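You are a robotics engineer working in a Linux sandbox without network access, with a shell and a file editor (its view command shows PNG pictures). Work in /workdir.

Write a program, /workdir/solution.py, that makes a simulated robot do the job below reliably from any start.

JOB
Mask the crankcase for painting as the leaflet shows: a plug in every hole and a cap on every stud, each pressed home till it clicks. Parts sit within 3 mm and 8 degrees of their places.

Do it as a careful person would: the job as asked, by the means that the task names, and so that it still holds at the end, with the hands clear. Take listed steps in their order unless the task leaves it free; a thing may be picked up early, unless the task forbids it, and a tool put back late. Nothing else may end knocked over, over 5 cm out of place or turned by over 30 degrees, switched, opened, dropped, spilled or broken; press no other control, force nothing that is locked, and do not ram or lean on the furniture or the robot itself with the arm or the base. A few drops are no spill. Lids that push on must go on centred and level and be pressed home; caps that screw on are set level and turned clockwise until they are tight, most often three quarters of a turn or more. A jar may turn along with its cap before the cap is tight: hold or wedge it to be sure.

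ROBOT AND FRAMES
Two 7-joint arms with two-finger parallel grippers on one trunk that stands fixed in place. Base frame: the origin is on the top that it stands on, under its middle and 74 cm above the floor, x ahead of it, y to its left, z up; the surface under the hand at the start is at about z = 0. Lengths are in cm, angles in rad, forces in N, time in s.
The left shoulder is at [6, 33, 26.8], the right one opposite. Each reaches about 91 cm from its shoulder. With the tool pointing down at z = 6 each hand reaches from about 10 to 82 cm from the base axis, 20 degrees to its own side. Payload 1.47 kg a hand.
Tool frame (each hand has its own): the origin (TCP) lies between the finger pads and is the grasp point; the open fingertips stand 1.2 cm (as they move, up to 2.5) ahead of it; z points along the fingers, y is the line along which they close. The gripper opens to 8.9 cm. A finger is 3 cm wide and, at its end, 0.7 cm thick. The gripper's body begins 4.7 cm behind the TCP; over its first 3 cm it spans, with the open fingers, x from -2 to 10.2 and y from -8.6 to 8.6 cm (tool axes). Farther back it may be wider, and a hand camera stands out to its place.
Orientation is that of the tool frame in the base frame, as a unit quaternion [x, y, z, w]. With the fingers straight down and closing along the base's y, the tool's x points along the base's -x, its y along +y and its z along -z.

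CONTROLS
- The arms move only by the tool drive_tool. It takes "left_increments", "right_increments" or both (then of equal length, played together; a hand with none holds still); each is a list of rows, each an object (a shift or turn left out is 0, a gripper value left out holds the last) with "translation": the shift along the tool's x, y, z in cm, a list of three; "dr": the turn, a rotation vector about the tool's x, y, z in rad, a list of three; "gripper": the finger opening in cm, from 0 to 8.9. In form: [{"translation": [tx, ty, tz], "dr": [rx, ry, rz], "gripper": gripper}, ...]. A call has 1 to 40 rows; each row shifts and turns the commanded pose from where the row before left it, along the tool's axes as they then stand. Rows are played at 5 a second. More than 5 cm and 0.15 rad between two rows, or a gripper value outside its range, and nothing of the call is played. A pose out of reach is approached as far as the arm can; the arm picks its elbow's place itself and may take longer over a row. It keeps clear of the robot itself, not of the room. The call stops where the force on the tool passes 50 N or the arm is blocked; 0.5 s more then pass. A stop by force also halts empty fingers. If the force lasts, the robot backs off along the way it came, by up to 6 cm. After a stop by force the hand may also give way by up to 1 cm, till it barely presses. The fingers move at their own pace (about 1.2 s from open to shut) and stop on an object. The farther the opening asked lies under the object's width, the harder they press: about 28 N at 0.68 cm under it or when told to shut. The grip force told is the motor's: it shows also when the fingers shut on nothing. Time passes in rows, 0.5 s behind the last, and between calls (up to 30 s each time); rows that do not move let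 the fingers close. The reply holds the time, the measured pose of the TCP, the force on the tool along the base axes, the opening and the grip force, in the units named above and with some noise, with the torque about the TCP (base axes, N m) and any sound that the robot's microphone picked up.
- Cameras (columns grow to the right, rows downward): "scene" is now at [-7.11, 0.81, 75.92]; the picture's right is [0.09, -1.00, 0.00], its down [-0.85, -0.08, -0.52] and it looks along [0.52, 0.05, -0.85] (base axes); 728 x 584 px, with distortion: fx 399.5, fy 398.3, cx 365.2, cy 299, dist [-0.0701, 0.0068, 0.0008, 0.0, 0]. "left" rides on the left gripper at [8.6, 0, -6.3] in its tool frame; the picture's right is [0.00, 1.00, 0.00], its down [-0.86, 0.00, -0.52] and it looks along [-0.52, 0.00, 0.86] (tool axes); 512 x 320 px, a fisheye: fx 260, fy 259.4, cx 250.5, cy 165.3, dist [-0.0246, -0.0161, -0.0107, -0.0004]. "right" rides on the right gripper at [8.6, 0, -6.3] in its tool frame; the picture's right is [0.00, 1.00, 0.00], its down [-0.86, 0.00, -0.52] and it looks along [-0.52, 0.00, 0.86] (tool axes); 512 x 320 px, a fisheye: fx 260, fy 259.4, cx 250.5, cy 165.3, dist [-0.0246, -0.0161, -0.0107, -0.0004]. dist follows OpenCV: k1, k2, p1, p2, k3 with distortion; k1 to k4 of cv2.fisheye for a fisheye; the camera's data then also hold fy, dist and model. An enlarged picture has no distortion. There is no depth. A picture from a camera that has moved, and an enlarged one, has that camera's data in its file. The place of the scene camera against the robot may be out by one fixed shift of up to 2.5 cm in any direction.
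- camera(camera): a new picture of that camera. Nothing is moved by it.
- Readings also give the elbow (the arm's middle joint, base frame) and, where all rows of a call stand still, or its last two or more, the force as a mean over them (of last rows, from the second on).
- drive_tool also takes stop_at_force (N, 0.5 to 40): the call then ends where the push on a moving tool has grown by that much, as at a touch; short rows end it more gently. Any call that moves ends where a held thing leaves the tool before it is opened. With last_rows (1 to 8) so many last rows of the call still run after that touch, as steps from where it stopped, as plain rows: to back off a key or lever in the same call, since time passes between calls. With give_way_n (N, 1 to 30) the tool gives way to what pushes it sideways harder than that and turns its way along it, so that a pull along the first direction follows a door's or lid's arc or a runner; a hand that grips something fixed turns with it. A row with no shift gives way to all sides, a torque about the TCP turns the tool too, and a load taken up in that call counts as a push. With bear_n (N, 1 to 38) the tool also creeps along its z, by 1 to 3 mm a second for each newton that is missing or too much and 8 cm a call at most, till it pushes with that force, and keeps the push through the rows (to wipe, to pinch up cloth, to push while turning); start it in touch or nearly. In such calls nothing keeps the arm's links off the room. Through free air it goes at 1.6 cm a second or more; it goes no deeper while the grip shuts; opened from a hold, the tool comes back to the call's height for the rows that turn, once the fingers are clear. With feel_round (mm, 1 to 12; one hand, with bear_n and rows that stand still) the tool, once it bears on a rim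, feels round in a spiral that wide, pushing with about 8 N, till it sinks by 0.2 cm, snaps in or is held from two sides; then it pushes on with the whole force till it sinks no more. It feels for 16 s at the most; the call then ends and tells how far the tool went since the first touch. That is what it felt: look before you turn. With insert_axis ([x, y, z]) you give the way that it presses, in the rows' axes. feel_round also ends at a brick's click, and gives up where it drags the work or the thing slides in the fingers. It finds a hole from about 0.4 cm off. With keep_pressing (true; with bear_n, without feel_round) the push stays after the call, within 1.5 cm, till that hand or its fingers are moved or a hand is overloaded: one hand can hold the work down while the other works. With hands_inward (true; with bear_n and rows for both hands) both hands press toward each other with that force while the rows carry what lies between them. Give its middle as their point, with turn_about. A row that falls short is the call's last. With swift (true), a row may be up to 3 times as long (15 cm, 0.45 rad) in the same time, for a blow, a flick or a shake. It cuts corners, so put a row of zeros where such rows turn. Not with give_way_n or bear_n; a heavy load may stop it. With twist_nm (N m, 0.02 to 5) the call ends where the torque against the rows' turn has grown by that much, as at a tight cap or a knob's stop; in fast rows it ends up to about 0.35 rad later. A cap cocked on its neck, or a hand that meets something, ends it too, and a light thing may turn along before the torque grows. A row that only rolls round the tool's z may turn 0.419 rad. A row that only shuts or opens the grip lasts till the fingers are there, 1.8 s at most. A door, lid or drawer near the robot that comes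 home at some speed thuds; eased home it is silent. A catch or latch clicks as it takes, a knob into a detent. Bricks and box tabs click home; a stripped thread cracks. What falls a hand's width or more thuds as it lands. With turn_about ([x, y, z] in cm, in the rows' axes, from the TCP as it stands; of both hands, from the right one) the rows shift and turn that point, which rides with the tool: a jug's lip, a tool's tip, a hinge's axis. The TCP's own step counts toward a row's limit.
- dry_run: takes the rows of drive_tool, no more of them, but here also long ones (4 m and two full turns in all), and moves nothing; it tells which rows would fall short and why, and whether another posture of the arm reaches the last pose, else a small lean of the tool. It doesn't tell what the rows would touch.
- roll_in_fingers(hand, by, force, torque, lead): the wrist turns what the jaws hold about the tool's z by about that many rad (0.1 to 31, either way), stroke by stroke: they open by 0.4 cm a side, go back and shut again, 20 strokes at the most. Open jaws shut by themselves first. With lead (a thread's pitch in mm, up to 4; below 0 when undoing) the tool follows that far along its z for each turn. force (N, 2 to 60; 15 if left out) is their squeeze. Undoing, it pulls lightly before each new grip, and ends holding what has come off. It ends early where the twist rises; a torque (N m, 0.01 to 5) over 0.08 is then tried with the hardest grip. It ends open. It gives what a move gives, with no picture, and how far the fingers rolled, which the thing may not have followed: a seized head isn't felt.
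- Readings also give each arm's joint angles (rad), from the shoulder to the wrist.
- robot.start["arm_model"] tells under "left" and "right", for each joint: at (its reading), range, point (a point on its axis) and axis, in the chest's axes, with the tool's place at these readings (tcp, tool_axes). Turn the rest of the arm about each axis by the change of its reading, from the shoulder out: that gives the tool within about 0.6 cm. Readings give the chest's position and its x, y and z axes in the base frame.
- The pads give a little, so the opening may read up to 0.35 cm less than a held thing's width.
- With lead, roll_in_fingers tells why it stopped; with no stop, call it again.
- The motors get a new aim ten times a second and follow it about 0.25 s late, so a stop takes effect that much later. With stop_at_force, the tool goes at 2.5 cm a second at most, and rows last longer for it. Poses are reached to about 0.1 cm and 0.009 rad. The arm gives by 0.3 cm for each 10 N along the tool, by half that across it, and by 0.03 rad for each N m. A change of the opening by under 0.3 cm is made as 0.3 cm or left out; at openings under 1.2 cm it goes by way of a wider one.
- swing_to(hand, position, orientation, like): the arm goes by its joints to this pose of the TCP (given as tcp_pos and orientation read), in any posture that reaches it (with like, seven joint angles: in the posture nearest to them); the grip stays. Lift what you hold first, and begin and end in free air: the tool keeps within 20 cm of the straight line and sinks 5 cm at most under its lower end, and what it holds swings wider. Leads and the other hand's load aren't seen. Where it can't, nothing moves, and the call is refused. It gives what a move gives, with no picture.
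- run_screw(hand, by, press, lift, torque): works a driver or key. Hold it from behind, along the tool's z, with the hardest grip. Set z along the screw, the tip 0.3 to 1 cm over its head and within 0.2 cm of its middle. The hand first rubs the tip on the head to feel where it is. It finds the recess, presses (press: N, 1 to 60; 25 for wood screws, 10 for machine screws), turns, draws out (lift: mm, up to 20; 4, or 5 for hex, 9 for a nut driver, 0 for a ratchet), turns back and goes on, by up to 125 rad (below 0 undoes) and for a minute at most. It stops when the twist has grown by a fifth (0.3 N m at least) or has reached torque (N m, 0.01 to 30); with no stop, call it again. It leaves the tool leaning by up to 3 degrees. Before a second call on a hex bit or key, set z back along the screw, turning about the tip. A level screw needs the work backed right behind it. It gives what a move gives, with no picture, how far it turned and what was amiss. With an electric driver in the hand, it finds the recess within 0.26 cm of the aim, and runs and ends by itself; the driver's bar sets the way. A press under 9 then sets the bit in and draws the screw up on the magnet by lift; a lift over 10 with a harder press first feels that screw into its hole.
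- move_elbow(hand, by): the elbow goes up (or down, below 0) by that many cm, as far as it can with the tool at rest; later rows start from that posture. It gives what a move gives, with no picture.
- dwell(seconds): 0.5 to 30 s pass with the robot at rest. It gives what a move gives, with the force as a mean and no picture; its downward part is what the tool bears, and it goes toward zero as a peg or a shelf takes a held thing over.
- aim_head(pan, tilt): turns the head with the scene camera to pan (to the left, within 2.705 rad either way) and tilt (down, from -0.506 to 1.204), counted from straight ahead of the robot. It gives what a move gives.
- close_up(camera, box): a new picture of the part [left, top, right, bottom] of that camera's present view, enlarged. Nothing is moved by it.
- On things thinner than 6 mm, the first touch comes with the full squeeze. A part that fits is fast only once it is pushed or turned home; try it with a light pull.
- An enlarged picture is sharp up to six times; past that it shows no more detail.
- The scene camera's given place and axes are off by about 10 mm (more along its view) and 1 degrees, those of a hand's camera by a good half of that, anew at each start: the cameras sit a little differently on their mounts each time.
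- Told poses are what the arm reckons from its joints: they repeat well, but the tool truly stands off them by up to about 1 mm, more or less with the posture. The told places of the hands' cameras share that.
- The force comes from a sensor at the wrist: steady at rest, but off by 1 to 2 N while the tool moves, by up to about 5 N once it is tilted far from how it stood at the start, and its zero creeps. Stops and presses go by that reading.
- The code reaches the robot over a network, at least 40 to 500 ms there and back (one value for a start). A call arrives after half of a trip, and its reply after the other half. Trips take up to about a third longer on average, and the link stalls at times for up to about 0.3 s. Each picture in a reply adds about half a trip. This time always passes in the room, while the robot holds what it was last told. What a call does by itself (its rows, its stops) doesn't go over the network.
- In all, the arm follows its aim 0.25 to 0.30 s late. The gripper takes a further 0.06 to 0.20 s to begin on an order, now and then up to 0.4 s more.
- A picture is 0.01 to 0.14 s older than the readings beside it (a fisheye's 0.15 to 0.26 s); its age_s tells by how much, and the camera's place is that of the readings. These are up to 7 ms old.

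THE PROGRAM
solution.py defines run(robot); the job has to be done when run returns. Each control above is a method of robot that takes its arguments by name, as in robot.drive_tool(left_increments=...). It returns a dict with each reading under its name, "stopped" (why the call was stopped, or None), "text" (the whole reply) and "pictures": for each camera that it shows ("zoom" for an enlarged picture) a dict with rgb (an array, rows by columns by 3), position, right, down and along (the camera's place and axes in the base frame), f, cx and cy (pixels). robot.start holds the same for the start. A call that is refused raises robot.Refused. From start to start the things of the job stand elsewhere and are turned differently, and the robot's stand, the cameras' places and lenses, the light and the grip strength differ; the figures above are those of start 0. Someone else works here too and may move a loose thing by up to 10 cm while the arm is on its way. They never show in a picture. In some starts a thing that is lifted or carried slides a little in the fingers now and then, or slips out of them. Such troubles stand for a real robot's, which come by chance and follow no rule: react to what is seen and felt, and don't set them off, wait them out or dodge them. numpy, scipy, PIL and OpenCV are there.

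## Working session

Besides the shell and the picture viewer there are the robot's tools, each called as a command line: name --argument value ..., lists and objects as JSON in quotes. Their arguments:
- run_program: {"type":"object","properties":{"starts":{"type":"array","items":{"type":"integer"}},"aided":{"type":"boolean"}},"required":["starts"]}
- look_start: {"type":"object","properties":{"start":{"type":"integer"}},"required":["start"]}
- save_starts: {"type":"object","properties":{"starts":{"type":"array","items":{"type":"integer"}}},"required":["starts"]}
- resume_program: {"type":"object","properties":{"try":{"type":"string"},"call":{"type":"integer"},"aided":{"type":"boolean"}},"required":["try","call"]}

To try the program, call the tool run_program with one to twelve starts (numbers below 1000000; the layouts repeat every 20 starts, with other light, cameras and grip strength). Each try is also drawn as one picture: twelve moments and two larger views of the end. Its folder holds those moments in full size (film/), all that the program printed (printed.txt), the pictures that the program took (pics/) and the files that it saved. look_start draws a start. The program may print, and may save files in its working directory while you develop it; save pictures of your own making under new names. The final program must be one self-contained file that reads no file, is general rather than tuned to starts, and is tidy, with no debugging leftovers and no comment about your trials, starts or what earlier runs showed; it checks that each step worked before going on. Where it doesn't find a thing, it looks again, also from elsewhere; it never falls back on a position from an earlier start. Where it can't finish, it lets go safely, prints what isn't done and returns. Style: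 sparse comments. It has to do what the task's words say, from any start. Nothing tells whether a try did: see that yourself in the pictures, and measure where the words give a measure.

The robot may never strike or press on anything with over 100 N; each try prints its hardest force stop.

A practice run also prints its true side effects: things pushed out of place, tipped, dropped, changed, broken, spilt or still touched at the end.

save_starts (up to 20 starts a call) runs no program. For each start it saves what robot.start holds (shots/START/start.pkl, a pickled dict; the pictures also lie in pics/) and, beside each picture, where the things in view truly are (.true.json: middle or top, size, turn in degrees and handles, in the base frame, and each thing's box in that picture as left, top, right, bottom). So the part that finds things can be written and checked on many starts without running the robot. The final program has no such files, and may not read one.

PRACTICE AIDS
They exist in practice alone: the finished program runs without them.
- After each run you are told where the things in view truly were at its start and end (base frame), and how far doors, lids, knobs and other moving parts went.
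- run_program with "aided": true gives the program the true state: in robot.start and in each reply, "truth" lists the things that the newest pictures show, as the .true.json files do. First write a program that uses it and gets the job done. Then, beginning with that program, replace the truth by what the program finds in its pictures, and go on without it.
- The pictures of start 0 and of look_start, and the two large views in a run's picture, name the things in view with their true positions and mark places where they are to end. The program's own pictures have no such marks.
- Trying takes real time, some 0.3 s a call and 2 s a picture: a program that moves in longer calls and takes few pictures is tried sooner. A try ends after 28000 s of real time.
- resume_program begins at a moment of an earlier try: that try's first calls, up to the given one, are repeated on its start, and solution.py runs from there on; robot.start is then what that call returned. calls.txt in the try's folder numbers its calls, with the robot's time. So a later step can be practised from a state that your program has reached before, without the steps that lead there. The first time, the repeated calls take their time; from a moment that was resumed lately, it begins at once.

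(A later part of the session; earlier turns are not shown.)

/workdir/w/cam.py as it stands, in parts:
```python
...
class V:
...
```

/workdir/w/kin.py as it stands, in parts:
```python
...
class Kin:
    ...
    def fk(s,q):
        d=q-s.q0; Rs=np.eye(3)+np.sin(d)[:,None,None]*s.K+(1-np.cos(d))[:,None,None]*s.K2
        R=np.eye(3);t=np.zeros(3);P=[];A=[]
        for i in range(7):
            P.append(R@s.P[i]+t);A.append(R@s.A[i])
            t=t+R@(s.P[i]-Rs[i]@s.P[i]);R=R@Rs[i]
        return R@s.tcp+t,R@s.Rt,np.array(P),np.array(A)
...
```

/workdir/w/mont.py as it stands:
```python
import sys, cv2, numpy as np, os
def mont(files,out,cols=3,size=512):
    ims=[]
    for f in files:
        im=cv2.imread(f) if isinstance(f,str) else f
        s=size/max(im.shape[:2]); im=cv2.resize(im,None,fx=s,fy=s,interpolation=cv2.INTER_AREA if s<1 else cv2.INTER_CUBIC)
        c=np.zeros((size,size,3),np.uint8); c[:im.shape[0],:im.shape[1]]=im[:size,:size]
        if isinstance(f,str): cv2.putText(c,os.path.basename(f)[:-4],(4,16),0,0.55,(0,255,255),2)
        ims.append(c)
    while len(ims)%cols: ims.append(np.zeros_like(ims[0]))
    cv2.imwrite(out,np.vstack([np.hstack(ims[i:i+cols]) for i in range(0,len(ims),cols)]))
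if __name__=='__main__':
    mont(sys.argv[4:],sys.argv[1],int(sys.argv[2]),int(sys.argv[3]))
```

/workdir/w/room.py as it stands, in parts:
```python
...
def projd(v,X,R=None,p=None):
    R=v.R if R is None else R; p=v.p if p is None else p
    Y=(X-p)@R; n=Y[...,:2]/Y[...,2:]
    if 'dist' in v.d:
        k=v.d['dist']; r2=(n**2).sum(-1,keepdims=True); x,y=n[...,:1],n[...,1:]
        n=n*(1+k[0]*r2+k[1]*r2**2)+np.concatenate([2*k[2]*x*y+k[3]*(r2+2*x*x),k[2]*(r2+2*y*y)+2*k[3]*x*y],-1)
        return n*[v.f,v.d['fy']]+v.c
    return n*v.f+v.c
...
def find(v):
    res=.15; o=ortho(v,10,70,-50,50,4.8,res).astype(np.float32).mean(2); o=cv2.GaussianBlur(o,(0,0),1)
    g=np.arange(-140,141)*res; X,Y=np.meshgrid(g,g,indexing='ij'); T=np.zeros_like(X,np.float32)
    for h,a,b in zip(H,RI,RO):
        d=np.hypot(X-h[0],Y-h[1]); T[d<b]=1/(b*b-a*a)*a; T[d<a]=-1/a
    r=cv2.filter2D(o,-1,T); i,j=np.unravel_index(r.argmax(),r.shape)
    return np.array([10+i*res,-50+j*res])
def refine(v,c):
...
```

View /workdir/w/m.png

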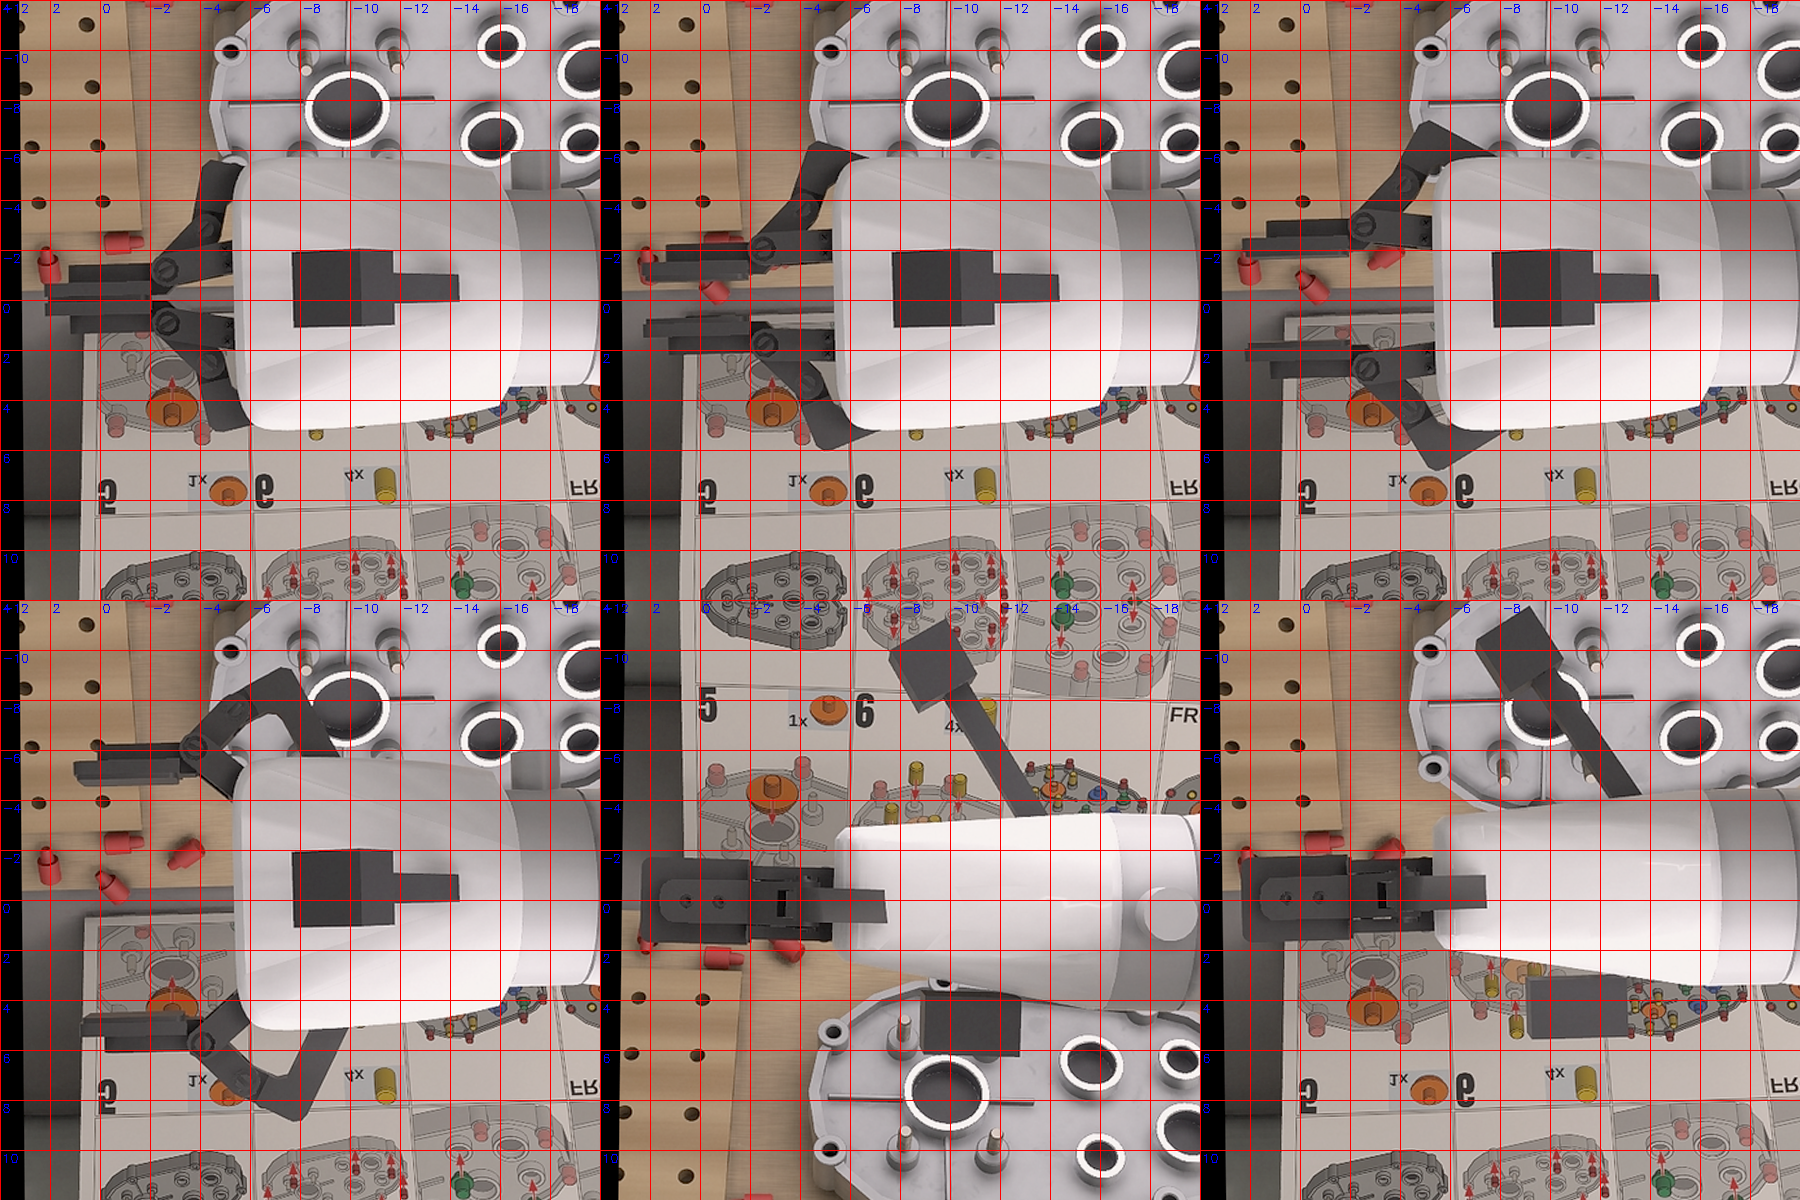

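```bash
cd /workdir; (cat w/kin.py; cat <<'E'
import time,pickle
np.set_printoptions(precision=3,suppress=True,linewidth=200)
def run(robot):
    r=robot.start; h='right'
    K=Kin(robot.start['arm_model'][h],np.array(robot.start['chest position']))
    rng=np.random.default_rng(0); log=[]
    robot.aim_head(pan=-.65,tilt=.8)
    def ok(q):
        t,R,P,A=K.fk(q)
        pts=np.r_[P[2:],[t]]
        return (pts[:,2]>22).all() and (pts[:,0]<48).all() and (pts[:,1]<5).all() and ((pts[:,0]>20)|(pts[:,1]<-25)).all() and (pts[:,0]>-15).all() and (pts[:,2]<62).all() and np.linalg.norm(t[:2]-[6,-33])>20
    n=0
    for it in range(20000):
        q0=np.array(r[h+'_joint angles'])
        q=q0+rng.normal(0,1,7)*[.5,.4,.8,.4,.9,.6,.7]
        if (q<K.lim[:,0]+.1).any() or (q>K.lim[:,1]-.1).any() or q[5]>2.6 or q[5]<-.5: continue
        if not all(ok(q0+(q-q0)*s) for s in np.linspace(.15,1,10)): continue
        t,R,_,_=K.fk(q); t0=time.time()
        try: r=robot.swing_to(hand=h,position=t.tolist(),orientation=Rot.from_matrix(R).as_quat().tolist(),like=q.tolist())
        except robot.Refused as e: print('refused',q0,q,e); continue
        print(round(time.time()-t0,2),r['clock'],r['stopped'],q-q0,np.array(r[h+'_joint angles'])-q)
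        log.append((r,robot.camera(camera='scene')['pictures']['scene'])); n+=1
        if n>=70: break
    pickle.dump(log,open('log.pkl','wb'))
E
) > solution.py
```

```text
(no output)
```

run_program --starts '[3]'

```text
start 3: the program ran to its end; ended at 157 s after 149 calls; force stops 0; side effects: none; picture: runs/007_start3/film.png
truly, at the start (base frame, cm): small plug middle [26.9, 32.6, 1.9], turned -15.0 degrees; small plug middle [38.4, 15.0, 1.9], turned -38.0 degrees; small plug middle [47.2, 29.3, 1.9], turned 148.0 degrees; small plug middle [32.0, 18.5, 2.6], turned -90.0 degrees; small plug middle [42.8, 26.8, 1.9], turned -79.0 degrees; small plug middle [26.8, 15.4, 1.9], turned -53.0 degrees; small plug middle [39.0, 29.6, 1.9], turned 25.0 degrees; small plug middle [45.5, -8.5, 1.9], turned -75.0 degrees; medium plug middle [30.6, 30.4, 2.6], turned -70.0 degrees; medium plug middle [45.0, 33.3, 2.6], turned -121.0 degrees; large plug middle [30.8, -19.3, 2.6], turned -146.0 degrees; large plug middle [41.0, -26.3, 2.6], turned -85.0 degrees; wide plug middle [31.1, -39.7, 2.0], turned -15.0 degrees; stud cap middle [45.6, -12.2, 2.0], turned -142.0 degrees; stud cap middle [38.2, -31.1, 2.0], turned 39.0 degrees; stud cap middle [46.8, -3.7, 2.0], turned -132.0 degrees
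truly, at the end (base frame, cm): small plug middle [26.9, 32.6, 1.9], turned -15.0 degrees; small plug middle [38.4, 15.0, 1.9], turned -38.0 degrees; small plug middle [47.2, 29.3, 1.9], turned 148.0 degrees; small plug middle [32.0, 18.5, 2.6], turned -90.0 degrees; small plug middle [42.8, 26.8, 1.9], turned -79.0 degrees; small plug middle [26.8, 15.4, 1.9], turned -53.0 degrees; small plug middle [39.0, 29.6, 1.9], turned 25.0 degrees; small plug middle [45.5, -8.5, 1.9], turned -75.0 degrees; medium plug middle [30.6, 30.4, 2.6], turned -70.0 degrees; medium plug middle [45.0, 33.3, 2.6], turned -121.0 degrees; large plug middle [30.8, -19.3, 2.6], turned -146.0 degrees; large plug middle [41.0, -26.3, 2.6], turned -85.0 degrees; wide plug middle [31.1, -39.7, 2.0], turned -15.0 degrees; stud cap middle [45.6, -12.2, 2.0], turned -142.0 degrees; stud cap middle [38.2, -31.1, 2.0], turned 39.0 degrees; stud cap middle [46.8, -3.7, 2.0], turned -132.0 degrees
5  0.017  0.006 -0.001]
0.51 111.1 None [ 0.337 -0.239 -0.712  0.061  0.394  0.525 -0.191] [-0.018  0.033  0.001  0.003  0.011  0.028  0.01 ]
0.46 112.6 None [-0.03  -0.027  0.405  0.308 -0.087 -0.338 -0.159] [ 0.037 -0.026 -0.019 -0.007 -0.002 -0.037 -0.014]
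0.6 114.8 None [-0.274  0.047  0.139  0.111  1.031  0.191 -1.156] [-0.01   0.002  0.027  0.006 -0.066  0.001  0.084]
0.53 116.7 None [-0.479  0.428  0.594 -0.066 -0.767 -0.302  0.204] [ 0.043 -0.002 -0.044 -0.004  0.008 -0.006 -0.019]
0.58 118.9 None [ 0.354 -0.39  -0.077 -0.216 -0.42   0.074  1.061] [-0.009  0.006  0.005 -0.013  0.041  0.003 -0.034]
0.84 121.8 None [-0.285  0.458 -0.811 -0.081 -0.009  0.231  1.076] [-0.02   0.012  0.022 -0.004  0.03   0.003 -0.022]
0.64 124.2 None [-0.245  0.216 -0.269  0.308  0.885  1.19  -0.289] [ 0.016 -0.005 -0.014 -0.    -0.    -0.003 -0.003]
0.48 125.9 None [-0.057 -0.077  0.658 -0.094 -0.252 -0.011 -0.324] [ 0.027 -0.004 -0.019  0.002  0.011 -0.005 -0.009]
0.51 127.9 None [-0.426  0.081 -0.296 -0.348  0.279  0.496 -0.856] [ 0.086 -0.011 -0.081  0.001 -0.009 -0.012 -0.006]
0.68 130.6 None [ 0.174  0.314 -0.245 -0.032  0.004  0.122 -0.79 ] [-0.034 -0.029  0.046 -0.002 -0.023 -0.021 -0.02 ]
0.66 133.0 None [ 0.654 -0.317 -0.492 -0.064 -1.086 -0.361 -1.038] [-0.04  -0.024  0.052  0.002 -0.015 -0.02  -0.002]
0.56 135.1 None [-0.012  0.456  0.01  -0.182 -0.323 -1.031 -0.055] [ 0.014 -0.03   0.008  0.011 -0.052 -0.031  0.03 ]
0.78 138.1 None [-0.01   0.488  0.515 -0.298  0.726  0.176  1.096] [-0.022 -0.032  0.049 -0.001 -0.028 -0.033 -0.01 ]
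0.74 141.1 None [ 0.648 -0.275 -1.046  0.708 -0.75  -0.762  0.024] [ 0.007  0.001 -0.007  0.006 -0.017  0.001  0.02 ]
0.66 143.8 None [ 0.323  0.214 -0.351  0.074 -1.521  0.049 -0.299] [ 0.005 -0.003  0.011  0.008  0.061  0.    -0.063]
0.7 146.5 None [-0.668  0.437  0.326 -0.454 -0.822  0.336 -1.189] [ 0.562 -0.859  0.199  0.026 -0.648  0.843 -0.104]
0.62 148.8 None [-0.23  -0.259  1.161  0.267  0.922  0.441 -1.067] [ 0.003  0.006 -0.    -0.003  0.003  0.001 -0.001]
0.58 150.8 None [ 0.21  -0.871  0.354  0.08  -0.162  0.143  0.5  ] [-0.013  0.001  0.004  0.002  0.003 -0.012 -0.001]
0.59 153.1 None [ 0.038  0.215  0.253 -0.094  1.197 -0.056 -0.374] [ 0.012  0.002 -0.007 -0.002 -0.008  0.002  0.008]
0.62 155.5 None [-0.178  0.395 -0.156  0.132 -1.25   0.272 -0.265] [-0.057  0.006  0.051 -0.006  0.011 -0.009 -0.01 ]
0.43 157.1 None [ 0.117  0.302 -0.633 -0.011 -0.131 -0.353  0.599] [-0.044 -0.003  0.048 -0.002 -0.005  0.006  0.002]
```

```bash
cd /workdir; d=$(ls -d runs/* | tail -1); head -40 $d/printed.txt; grep -c refused $d/printed.txt; cd $d/pics; python3 /workdir/w/mont.py /workdir/w/m.png 4 450 $(ls *scene.png | awk 'NR%6==2')
```

```text
0.45 3.0 None [-0.671 -0.561  0.402  0.396 -0.148 -0.645  0.611] [ 0.017  0.009 -0.013 -0.005 -0.009  0.007  0.004]
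0.56 5.0 None [ 0.307 -0.08  -0.349  0.208 -0.429  0.833  0.246] [ 0.008 -0.002 -0.005  0.002 -0.002  0.001  0.002]
refused [ 0.291 -0.81   0.096  2.564 -0.578  1.55  -1.593] [-0.188 -0.585 -0.137  2.685 -1.713  2.05  -0.751] it found no way there; nothing moved
0.51 7.3 None [ 0.028  0.165 -0.211 -0.185  1.107 -0.663  0.721] [ 0.016 -0.001 -0.011  0.    -0.014 -0.004  0.01 ]
0.53 9.1 None [-0.551  0.121  0.766 -0.046  0.377 -0.226  0.047] [-0.004  0.003  0.002 -0.003 -0.004  0.004 -0.002]
0.54 11.4 None [ 0.139 -0.099 -1.14  -0.077 -0.018  1.014  0.435] [ 0.002 -0.004 -0.001  0.002 -0.001 -0.003  0.007]
refused [-0.079 -0.625 -0.499  2.255  0.869  1.672 -0.375] [-0.844  0.186 -0.815  1.903  2.196  1.642 -0.632] it found no way there; nothing moved
0.49 13.4 None [ 0.113  0.465 -0.871 -0.592 -0.78   0.074 -0.557] [-0.01   0.015 -0.007 -0.001  0.017  0.005 -0.016]
0.52 15.1 None [-0.561  0.46  -0.308  0.063  0.048  0.66  -0.225] [ 0.026 -0.048  0.001  0.003 -0.002 -0.009  0.052]
0.8 18.2 None [-0.745  0.554  0.866 -0.12   1.897 -0.209 -0.796] [-0.037 -0.027  0.061 -0.002 -0.045 -0.034 -0.017]
refused [-1.293  0.794 -0.757  1.606  2.004  2.159 -1.934] [-1.012  0.787 -0.516  1.776  2.764  2.098 -2.179] it found no way there; nothing moved
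0.57 20.4 None [ 0.333 -0.535  0.289  0.517  0.408 -1.014 -0.51 ] [ 0.023  0.003 -0.024  0.005  0.012  0.01  -0.001]
refused [-0.937  0.262 -0.492  2.128  2.424  1.155 -2.445] [-0.866  0.044 -0.599  2.647  1.553  2.311 -1.129] it found no way there; nothing moved
0.59 22.6 None [-0.857 -0.056  0.274 -0.304 -0.667 -0.142  0.517] [ 0.026  0.002 -0.03  -0.002  0.001  0.006  0.006]
0.66 25.1 None [-0.011  0.05   0.69   0.046  0.724 -0.303  0.251] [ 0.067 -0.008 -0.077  0.001 -0.002  0.01   0.02 ]
0.69 27.8 None [-0.625 -0.06   0.278 -0.042 -0.722 -0.521  0.298] [ 0.08  -0.01  -0.09   0.002  0.014  0.017  0.002]
0.66 30.4 None [-0.318 -0.046  0.236 -0.107 -0.335  0.751 -0.663] [ 0.102 -0.015 -0.115  0.002  0.019  0.013 -0.004]
0.5 32.2 None [-0.175 -0.813  0.433  0.331  0.494  0.551  0.308] [ 0.067  0.085 -0.006 -0.006 -0.062 -0.081 -0.025]
refused [-2.581 -0.609  1.101  2.049  1.888  1.456 -1.735] [-2.294  0.344  1.265  2.378  1.223  2.137 -1.618] it found no way there; nothing moved
0.5 34.5 None [-0.226  0.847 -0.244  0.004 -0.178 -0.453  0.372] [ 0.037 -0.011 -0.042  0.001  0.009  0.011  0.003]
0.48 36.1 None [ 0.    -0.03   0.375 -0.026 -0.014 -0.595  0.015] [ 0.098 -0.036 -0.117  0.002  0.012  0.035  0.017]
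refused [-2.672  0.161  1.073  2.03   1.717  0.454 -1.328] [-2.54   0.424  0.83   2.046  2.199  1.503 -1.918] it found no way there; nothing moved
0.37 37.7 None [-0.118  0.087  0.535  0.169  0.225 -0.118  0.477] [ 0.003 -0.009 -0.002  0.     0.004  0.003  0.006]
0.42 39.4 None [ 0.381 -0.631 -0.378  0.113 -0.517 -0.13   0.56 ] [ 0.067  0.057 -0.046  0.008 -0.054 -0.052  0.016]
0.73 42.3 None [-0.385 -0.025 -0.406 -0.03   0.075  0.538  1.543] [ 0.115  0.032 -0.09   0.003 -0.029 -0.047  0.011]
0.57 44.5 None [ 0.016  0.331  0.558 -0.478  0.923 -0.128  0.571] [ 0.047  0.004 -0.045 -0.003 -0.002 -0.003  0.003]
0.57 46.4 None [-0.077 -0.696  0.701  0.385 -0.398 -0.828 -0.453] [-0.     0.005  0.002  0.    -0.008 -0.003  0.006]
0.51 47.9 None [-0.242  0.106 -0.528 -0.356 -0.169  0.281  0.502] [ 0.015  0.035  0.005 -0.    -0.022 -0.023 -0.008]
0.54 50.0 None [ 0.154  0.001 -0.138  0.493 -0.892 -0.075 -0.767] [ 0.005  0.004 -0.    -0.     0.018 -0.005 -0.024]
0.4 51.5 None [ 0.052  0.119  0.173 -0.086 -0.541 -0.159 -0.246] [-0.005  0.011  0.035 -0.012  0.126 -0.003 -0.122]
0.46 53.2 None [ 0.062  0.597  0.406 -0.4    0.464 -0.133 -0.326] [ 0.044  0.02  -0.022 -0.016  0.045 -0.012 -0.068]
0.51 55.1 None [-0.189  0.348  0.391  0.094  0.605  0.571 -0.601] [-0.029 -0.018  0.012  0.001  0.013  0.02   0.007]
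refused [-2.756  0.539  2.236  1.915  1.583  0.148 -0.241] [-2.333  0.45   1.098  1.836  2.811  1.426 -0.053] it found no way there; nothing moved
1.04 58.9 None [ 0.375 -0.222 -1.615 -0.364  0.332  0.252 -0.352] [ 0.068 -0.015 -0.087  0.006  0.008  0.019  0.019]
0.47 60.6 None [ 0.069 -0.218  0.149  0.123  0.721  0.075  0.223] [ 0.057 -0.005 -0.062  0.004 -0.     0.002  0.009]
refused [-2.187  0.079  0.621  1.684  2.644  0.496 -0.342] [-2.08   0.882  1.201  1.416  2.467  0.75   0.008] it found no way there; nothing moved
0.45 62.4 None [ 0.318 -0.34   0.241  0.366 -0.432 -0.161 -0.209] [ 0.092  0.025 -0.073 -0.006  0.017 -0.03  -0.044]
0.42 64.1 None [ 0.262  0.154 -0.418  0.118 -0.469  0.08  -0.348] [ 0.054  0.005 -0.053 -0.001 -0.015  0.001  0.009]
0.65 66.2 None [ 0.448  0.093 -0.971 -0.534 -0.019 -0.245 -0.654] [-0.619 -0.006  0.623  0.003 -0.003 -0.003 -0.009]
0.9 69.6 None [ 0.205  0.49  -0.054  0.034 -0.492 -0.413  1.382] [ 0.027  0.001 -0.036  0.01  -0.035  0.008  0.049]
8
```

View /workdir/w/m.png

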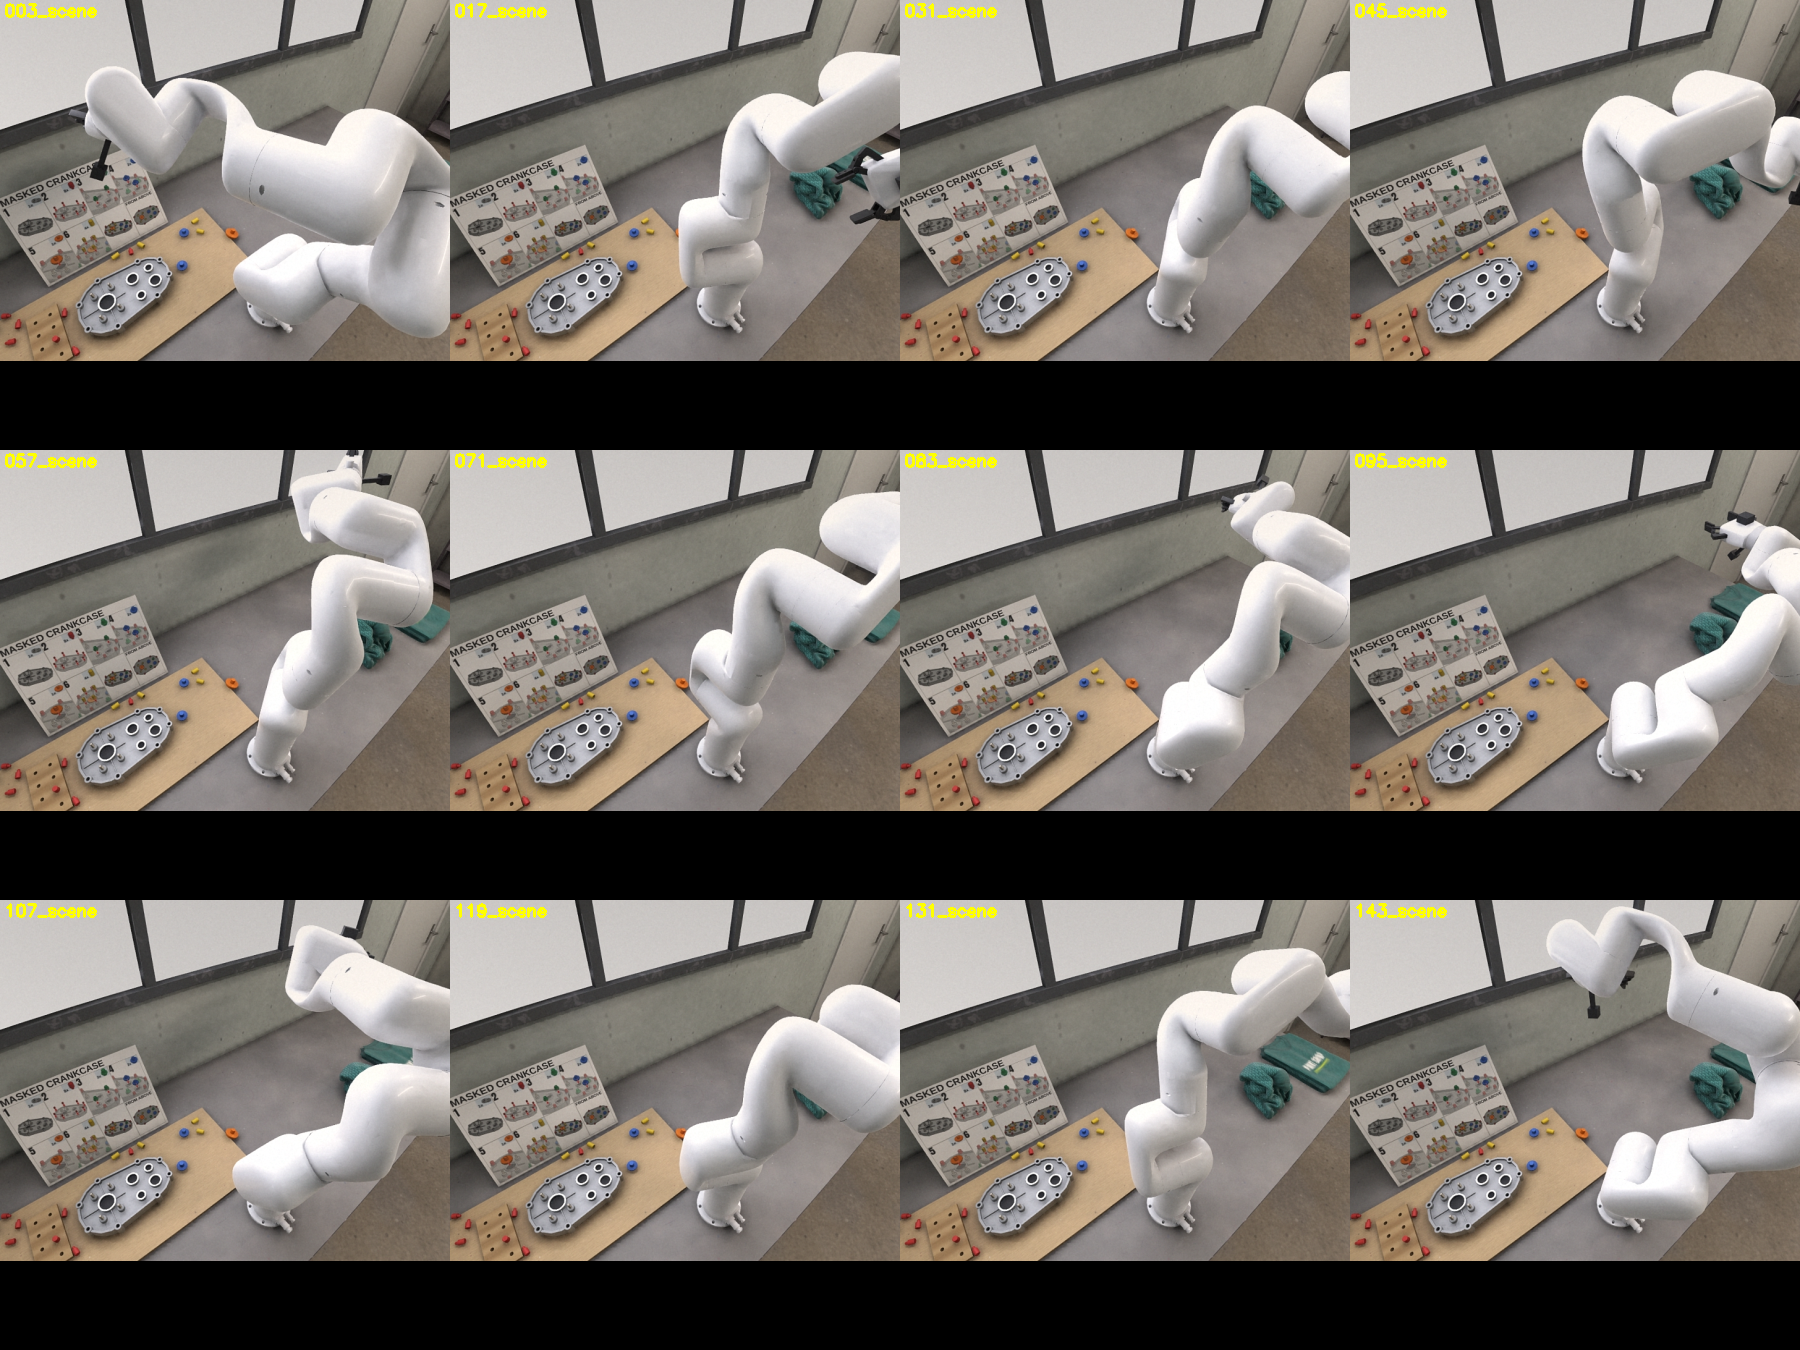

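```bash
cd /workdir/w; cat > carve.py <<'E'
from room import *
from kin import *
from scipy import ndimage as ni
import glob
D='../runs/007_start3/'
log=pickle.load(open(D+'log.pkl','rb')); st=pickle.load(open('../shots/3/start.pkl','rb'))
K=Kin(st['arm_model']['right'],np.array(st['chest position']))
v=V(D+'pics/017_scene'); c0=np.array([32.5,3.5]); v.p=v.p+np.r_[c0-find(v),0]
R,p,x,e=refine(v,c0); print(x,e)
def frames(q):
    d=q-K.q0; Rs=np.eye(3)+np.sin(d)[:,None,None]*K.K+(1-np.cos(d))[:,None,None]*K.K2
    R=np.eye(3);t=np.zeros(3);o=[]
    for i in range(7):
        t=t+R@(K.P[i]-Rs[i]@K.P[i]);R=R@Rs[i];o.append((R,t))
    return o
F0=frames(np.zeros(7)); sh=K.P[0]
masks=[]
for r,pic in log:
    im=pic['rgb'].astype(int); g=im.min(2)
    masks.append(ni.binary_erosion((g<128)|(im.max(2)-g>40),iterations=1))
zr=[(-14,8),(-8,20),(8,36),(22,50),(44,70),(57,75)]
ims=[]
out={}
for l,(z0,z1) in enumerate(zr):
    G=np.stack(np.meshgrid(np.arange(-18,18,.5),np.arange(-18,18,.5),np.arange(z0,z1,.5),indexing='ij'),-1)
    X=(G.reshape(-1,3)+sh-F0[l][1])@F0[l][0]; n=np.zeros(len(X))
    for (r,pic),m in zip(log,masks):
        Rl,t=frames(np.array(r['right_joint angles']))[l]
        W=X@Rl.T+t; U=np.round(projd(v,W,R,p)).astype(int); Y=(W-p)@R
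        ok=(U[:,0]>=0)&(U[:,0]<728)&(U[:,1]>=0)&(U[:,1]<584)&(Y[:,2]>1)&(np.hypot(Y[:,0],Y[:,1])<1.5*Y[:,2])
        n[ok]+=m[U[ok,1],U[ok,0]]
    occ=(n<3).reshape(G.shape[:3]); out[l]=(G,occ)
    row=[]
    for ax in(1,0):
        a=occ.sum(ax).T[::-1]; im=np.zeros((60,72)); im[:len(a)]=np.where(a>0,80+a*5,0); im=cv2.cvtColor(cv2.resize(im.clip(0,255).astype(np.uint8),None,fx=6,fy=6,interpolation=0),cv2.COLOR_GRAY2BGR)
        for k in range(-15,16,5): cv2.line(im,((k+18)*12,0),((k+18)*12,360),(0,0,200),1); cv2.putText(im,str(k),((k+18)*12,355),0,.4,(0,255,255))
        for k in range(z1//5*5,z0,-5): cv2.line(im,(0,(z1-k)*12),(432,(z1-k)*12),(0,0,200),1); cv2.putText(im,str(k),(0,(z1-k)*12),0,.4,(0,255,255))
        cv2.putText(im,f'link{l+1} '+'yx'[ax],(300,20),0,.6,(0,255,0)); row.append(im)
    ims.append(np.hstack(row))
cv2.imwrite('m.png',np.vstack([np.hstack(ims[i:i+2]) for i in(0,2,4)]))
pickle.dump(out,open('carve.pkl','wb'))
E
python3 carve.py
```

```text
[-0.014 -0.003 -0.011  0.44   1.5   -1.423] 0.09242075644454291
```

View /workdir/w/m.png

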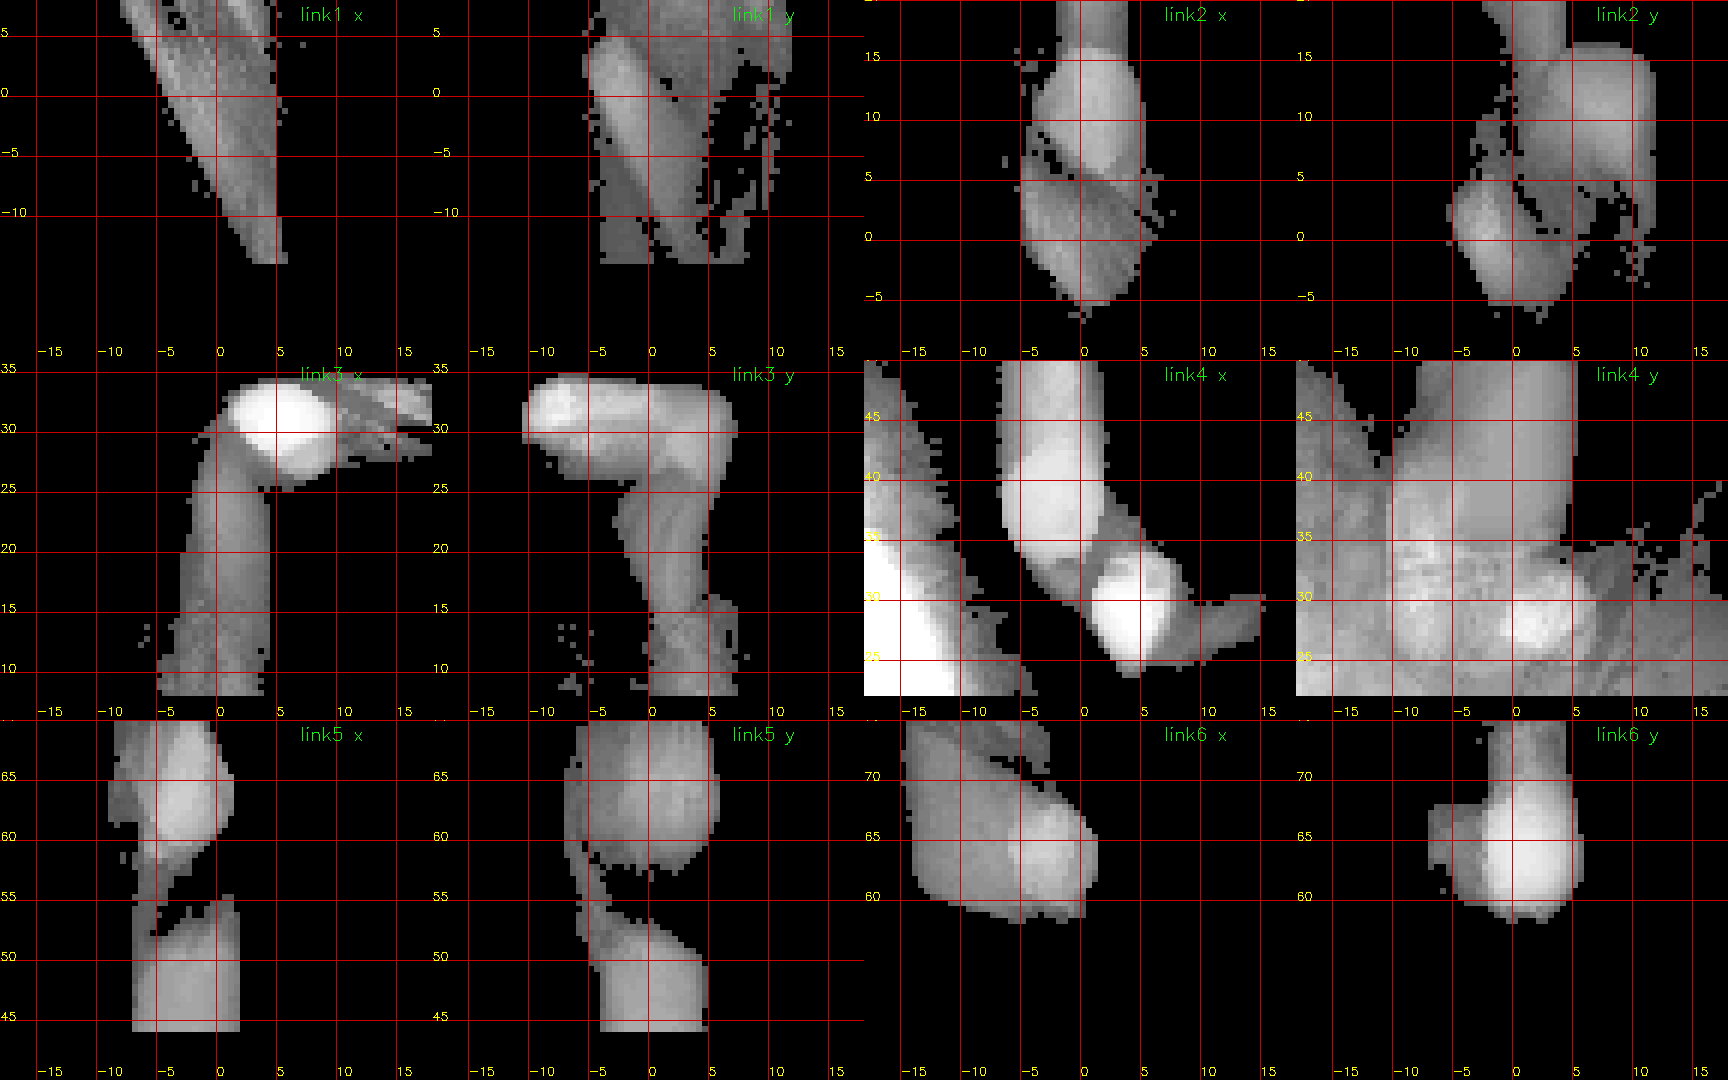

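```bash
cd /workdir/w; cat > ovl.py <<'E'
from room import *
from kin import *
SPH=[(0,0,0,-22,7),(0,0,0,-14,6),(1,0,0,-7,5.5),(1,0,0,0,5.8),
(2,0,7.5,0,5.7),(2,0,7.5,6,5.5),(2,0,7.5,11.5,5.7),(2,0,0,11.5,5.5),(2,0,0,17,5.2),
(3,0,1,23,5),(3,2.5,2.5,27,5),(3,5.25,2.5,29.3,5.3),(3,5.25,-2.5,29.3,5.2),
(4,5.25,-6.5,29.3,5.4),(4,1.5,-6.5,34,5.2),(4,-2.5,-6.5,39,5.2),(4,-2.5,.5,38.5,5.2),(4,-2.5,0,44,5.2),(4,-2.5,-3.5,45,5),
(5,-2.5,0,50,5),(5,-2.5,-4.5,56,3.8),(5,-2.5,-3.5,63.55,4.8),(6,-2.5,1.5,63.55,5),(6,-10.1,.5,64,5.2),(6,-10.1,0,70,4.4)]
def frames(K,q):
    d=q-K.q0; Rs=np.eye(3)+np.sin(d)[:,None,None]*K.K+(1-np.cos(d))[:,None,None]*K.K2
    R=np.eye(3);t=np.zeros(3);o=[(R,t)]
    for i in range(7):
        t=t+R@(K.P[i]-Rs[i]@K.P[i]);R=R@Rs[i];o.append((R,t))
    return o
def sph(K,q):
    F0=frames(K,np.zeros(7));F=frames(K,np.array(q))
    return [(F[l][0]@F0[l][0].T@(np.array(c)+K.P[0]-F0[l][1])+F[l][1],r) for l,*c,r in SPH]
def draw(im,v,R,p,K,q):
    a=np.linspace(0,6.283,30)
    for c,r in sph(K,q):
        d=c-p; D=np.linalg.norm(d); d/=D; e=np.cross(d,[0,0,1]); e/=np.linalg.norm(e); f=np.cross(d,e)
        X=c+r*D/np.sqrt(D*D-r*r)*(np.cos(a)[:,None]*e+np.sin(a)[:,None]*f); Y=(X-p)@R
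        if (np.hypot(Y[:,0],Y[:,1])<1.7*Y[:,2]).all(): cv2.polylines(im,[projd(v,X,R,p).round().astype(np.int32)],1,(0,0,255),1)
D='../runs/007_start3/'
log=pickle.load(open(D+'log.pkl','rb')); st=pickle.load(open('../shots/3/start.pkl','rb'))
K=Kin(st['arm_model']['right'],np.array(st['chest position']))
v=V(D+'pics/017_scene'); c0=np.array([32.5,3.5]); v.p=v.p+np.r_[c0-find(v),0]; R,p,x,e=refine(v,c0)
ims=[]
for i in(0,6,24,60,66):
    im=log[i][1]['rgb'][...,::-1].copy(); draw(im,v,R,p,K,log[i][0]['right_joint angles']); ims.append(im)
st=pickle.load(open('../shots/9/start.pkl','rb')); dR,dp=pickle.load(open('s9cam.pkl','rb'))
KK={h:Kin(st['arm_model'][h],np.array(st['chest position'])) for h in('left','right')}
for n in('002','004','008'):
    v=V(f'../runs/006_start9/pics/{n}_scene'); im=v.im[...,::-1].copy()
    for h in KK: draw(im,v,v.R,v.p+dp*.6,KK[h],st[h+'_joint angles'])
    ims.append(im)
v=V(f'../runs/006_start9/pics/032_scene'); im=v.im[...,::-1].copy()
draw(im,v,dR@v.R,v.p+dp,KK['right'],[ 0.56,-0.621,0.185,2.861,2.129,1.094,1.721]); draw(im,v,dR@v.R,v.p+dp,KK['left'],[0.707, -0.323, -0.316, 2.22, -0.04, 1.218, -1.784]); ims.append(im)
from mont import mont
mont(ims,'m.png',3,640)
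for q in([0.707, -0.323, -0.316, 2.22, -0.04, 1.218, -1.784],st['left_joint angles'],[1.134, -0.766, 0.225, 2.817, -1.29, 0.707, -1.22]):
    print([(i,(c+[0,r,0]).round(1)) for i,(c,r) in enumerate(sph(KK['left'],q)) if c[1]+r>45])
E
python3 ovl.py
```

```text
[(5, array([ 9.4, 45.4, 32.5])), (6, array([ 8.1, 46.8, 37.7]))]
[(6, array([10.8, 45.1, 37.9]))]
[(5, array([11. , 45.5, 31.1])), (6, array([ 9.4, 49.1, 35.1])), (7, array([ 2.6, 45.7, 35.1])), (8, array([ 1. , 48.9, 39. ])), (9, array([ 0.2, 52.7, 43.5])), (10, array([ 0.7, 53.8, 48.3])), (11, array([ 0.3, 53.5, 51.8])), (12, array([-4.5, 52.1, 51.1])), (13, array([-8.3, 51.2, 50.5])), (14, array([-6.8, 45.3, 51.5]))]
```

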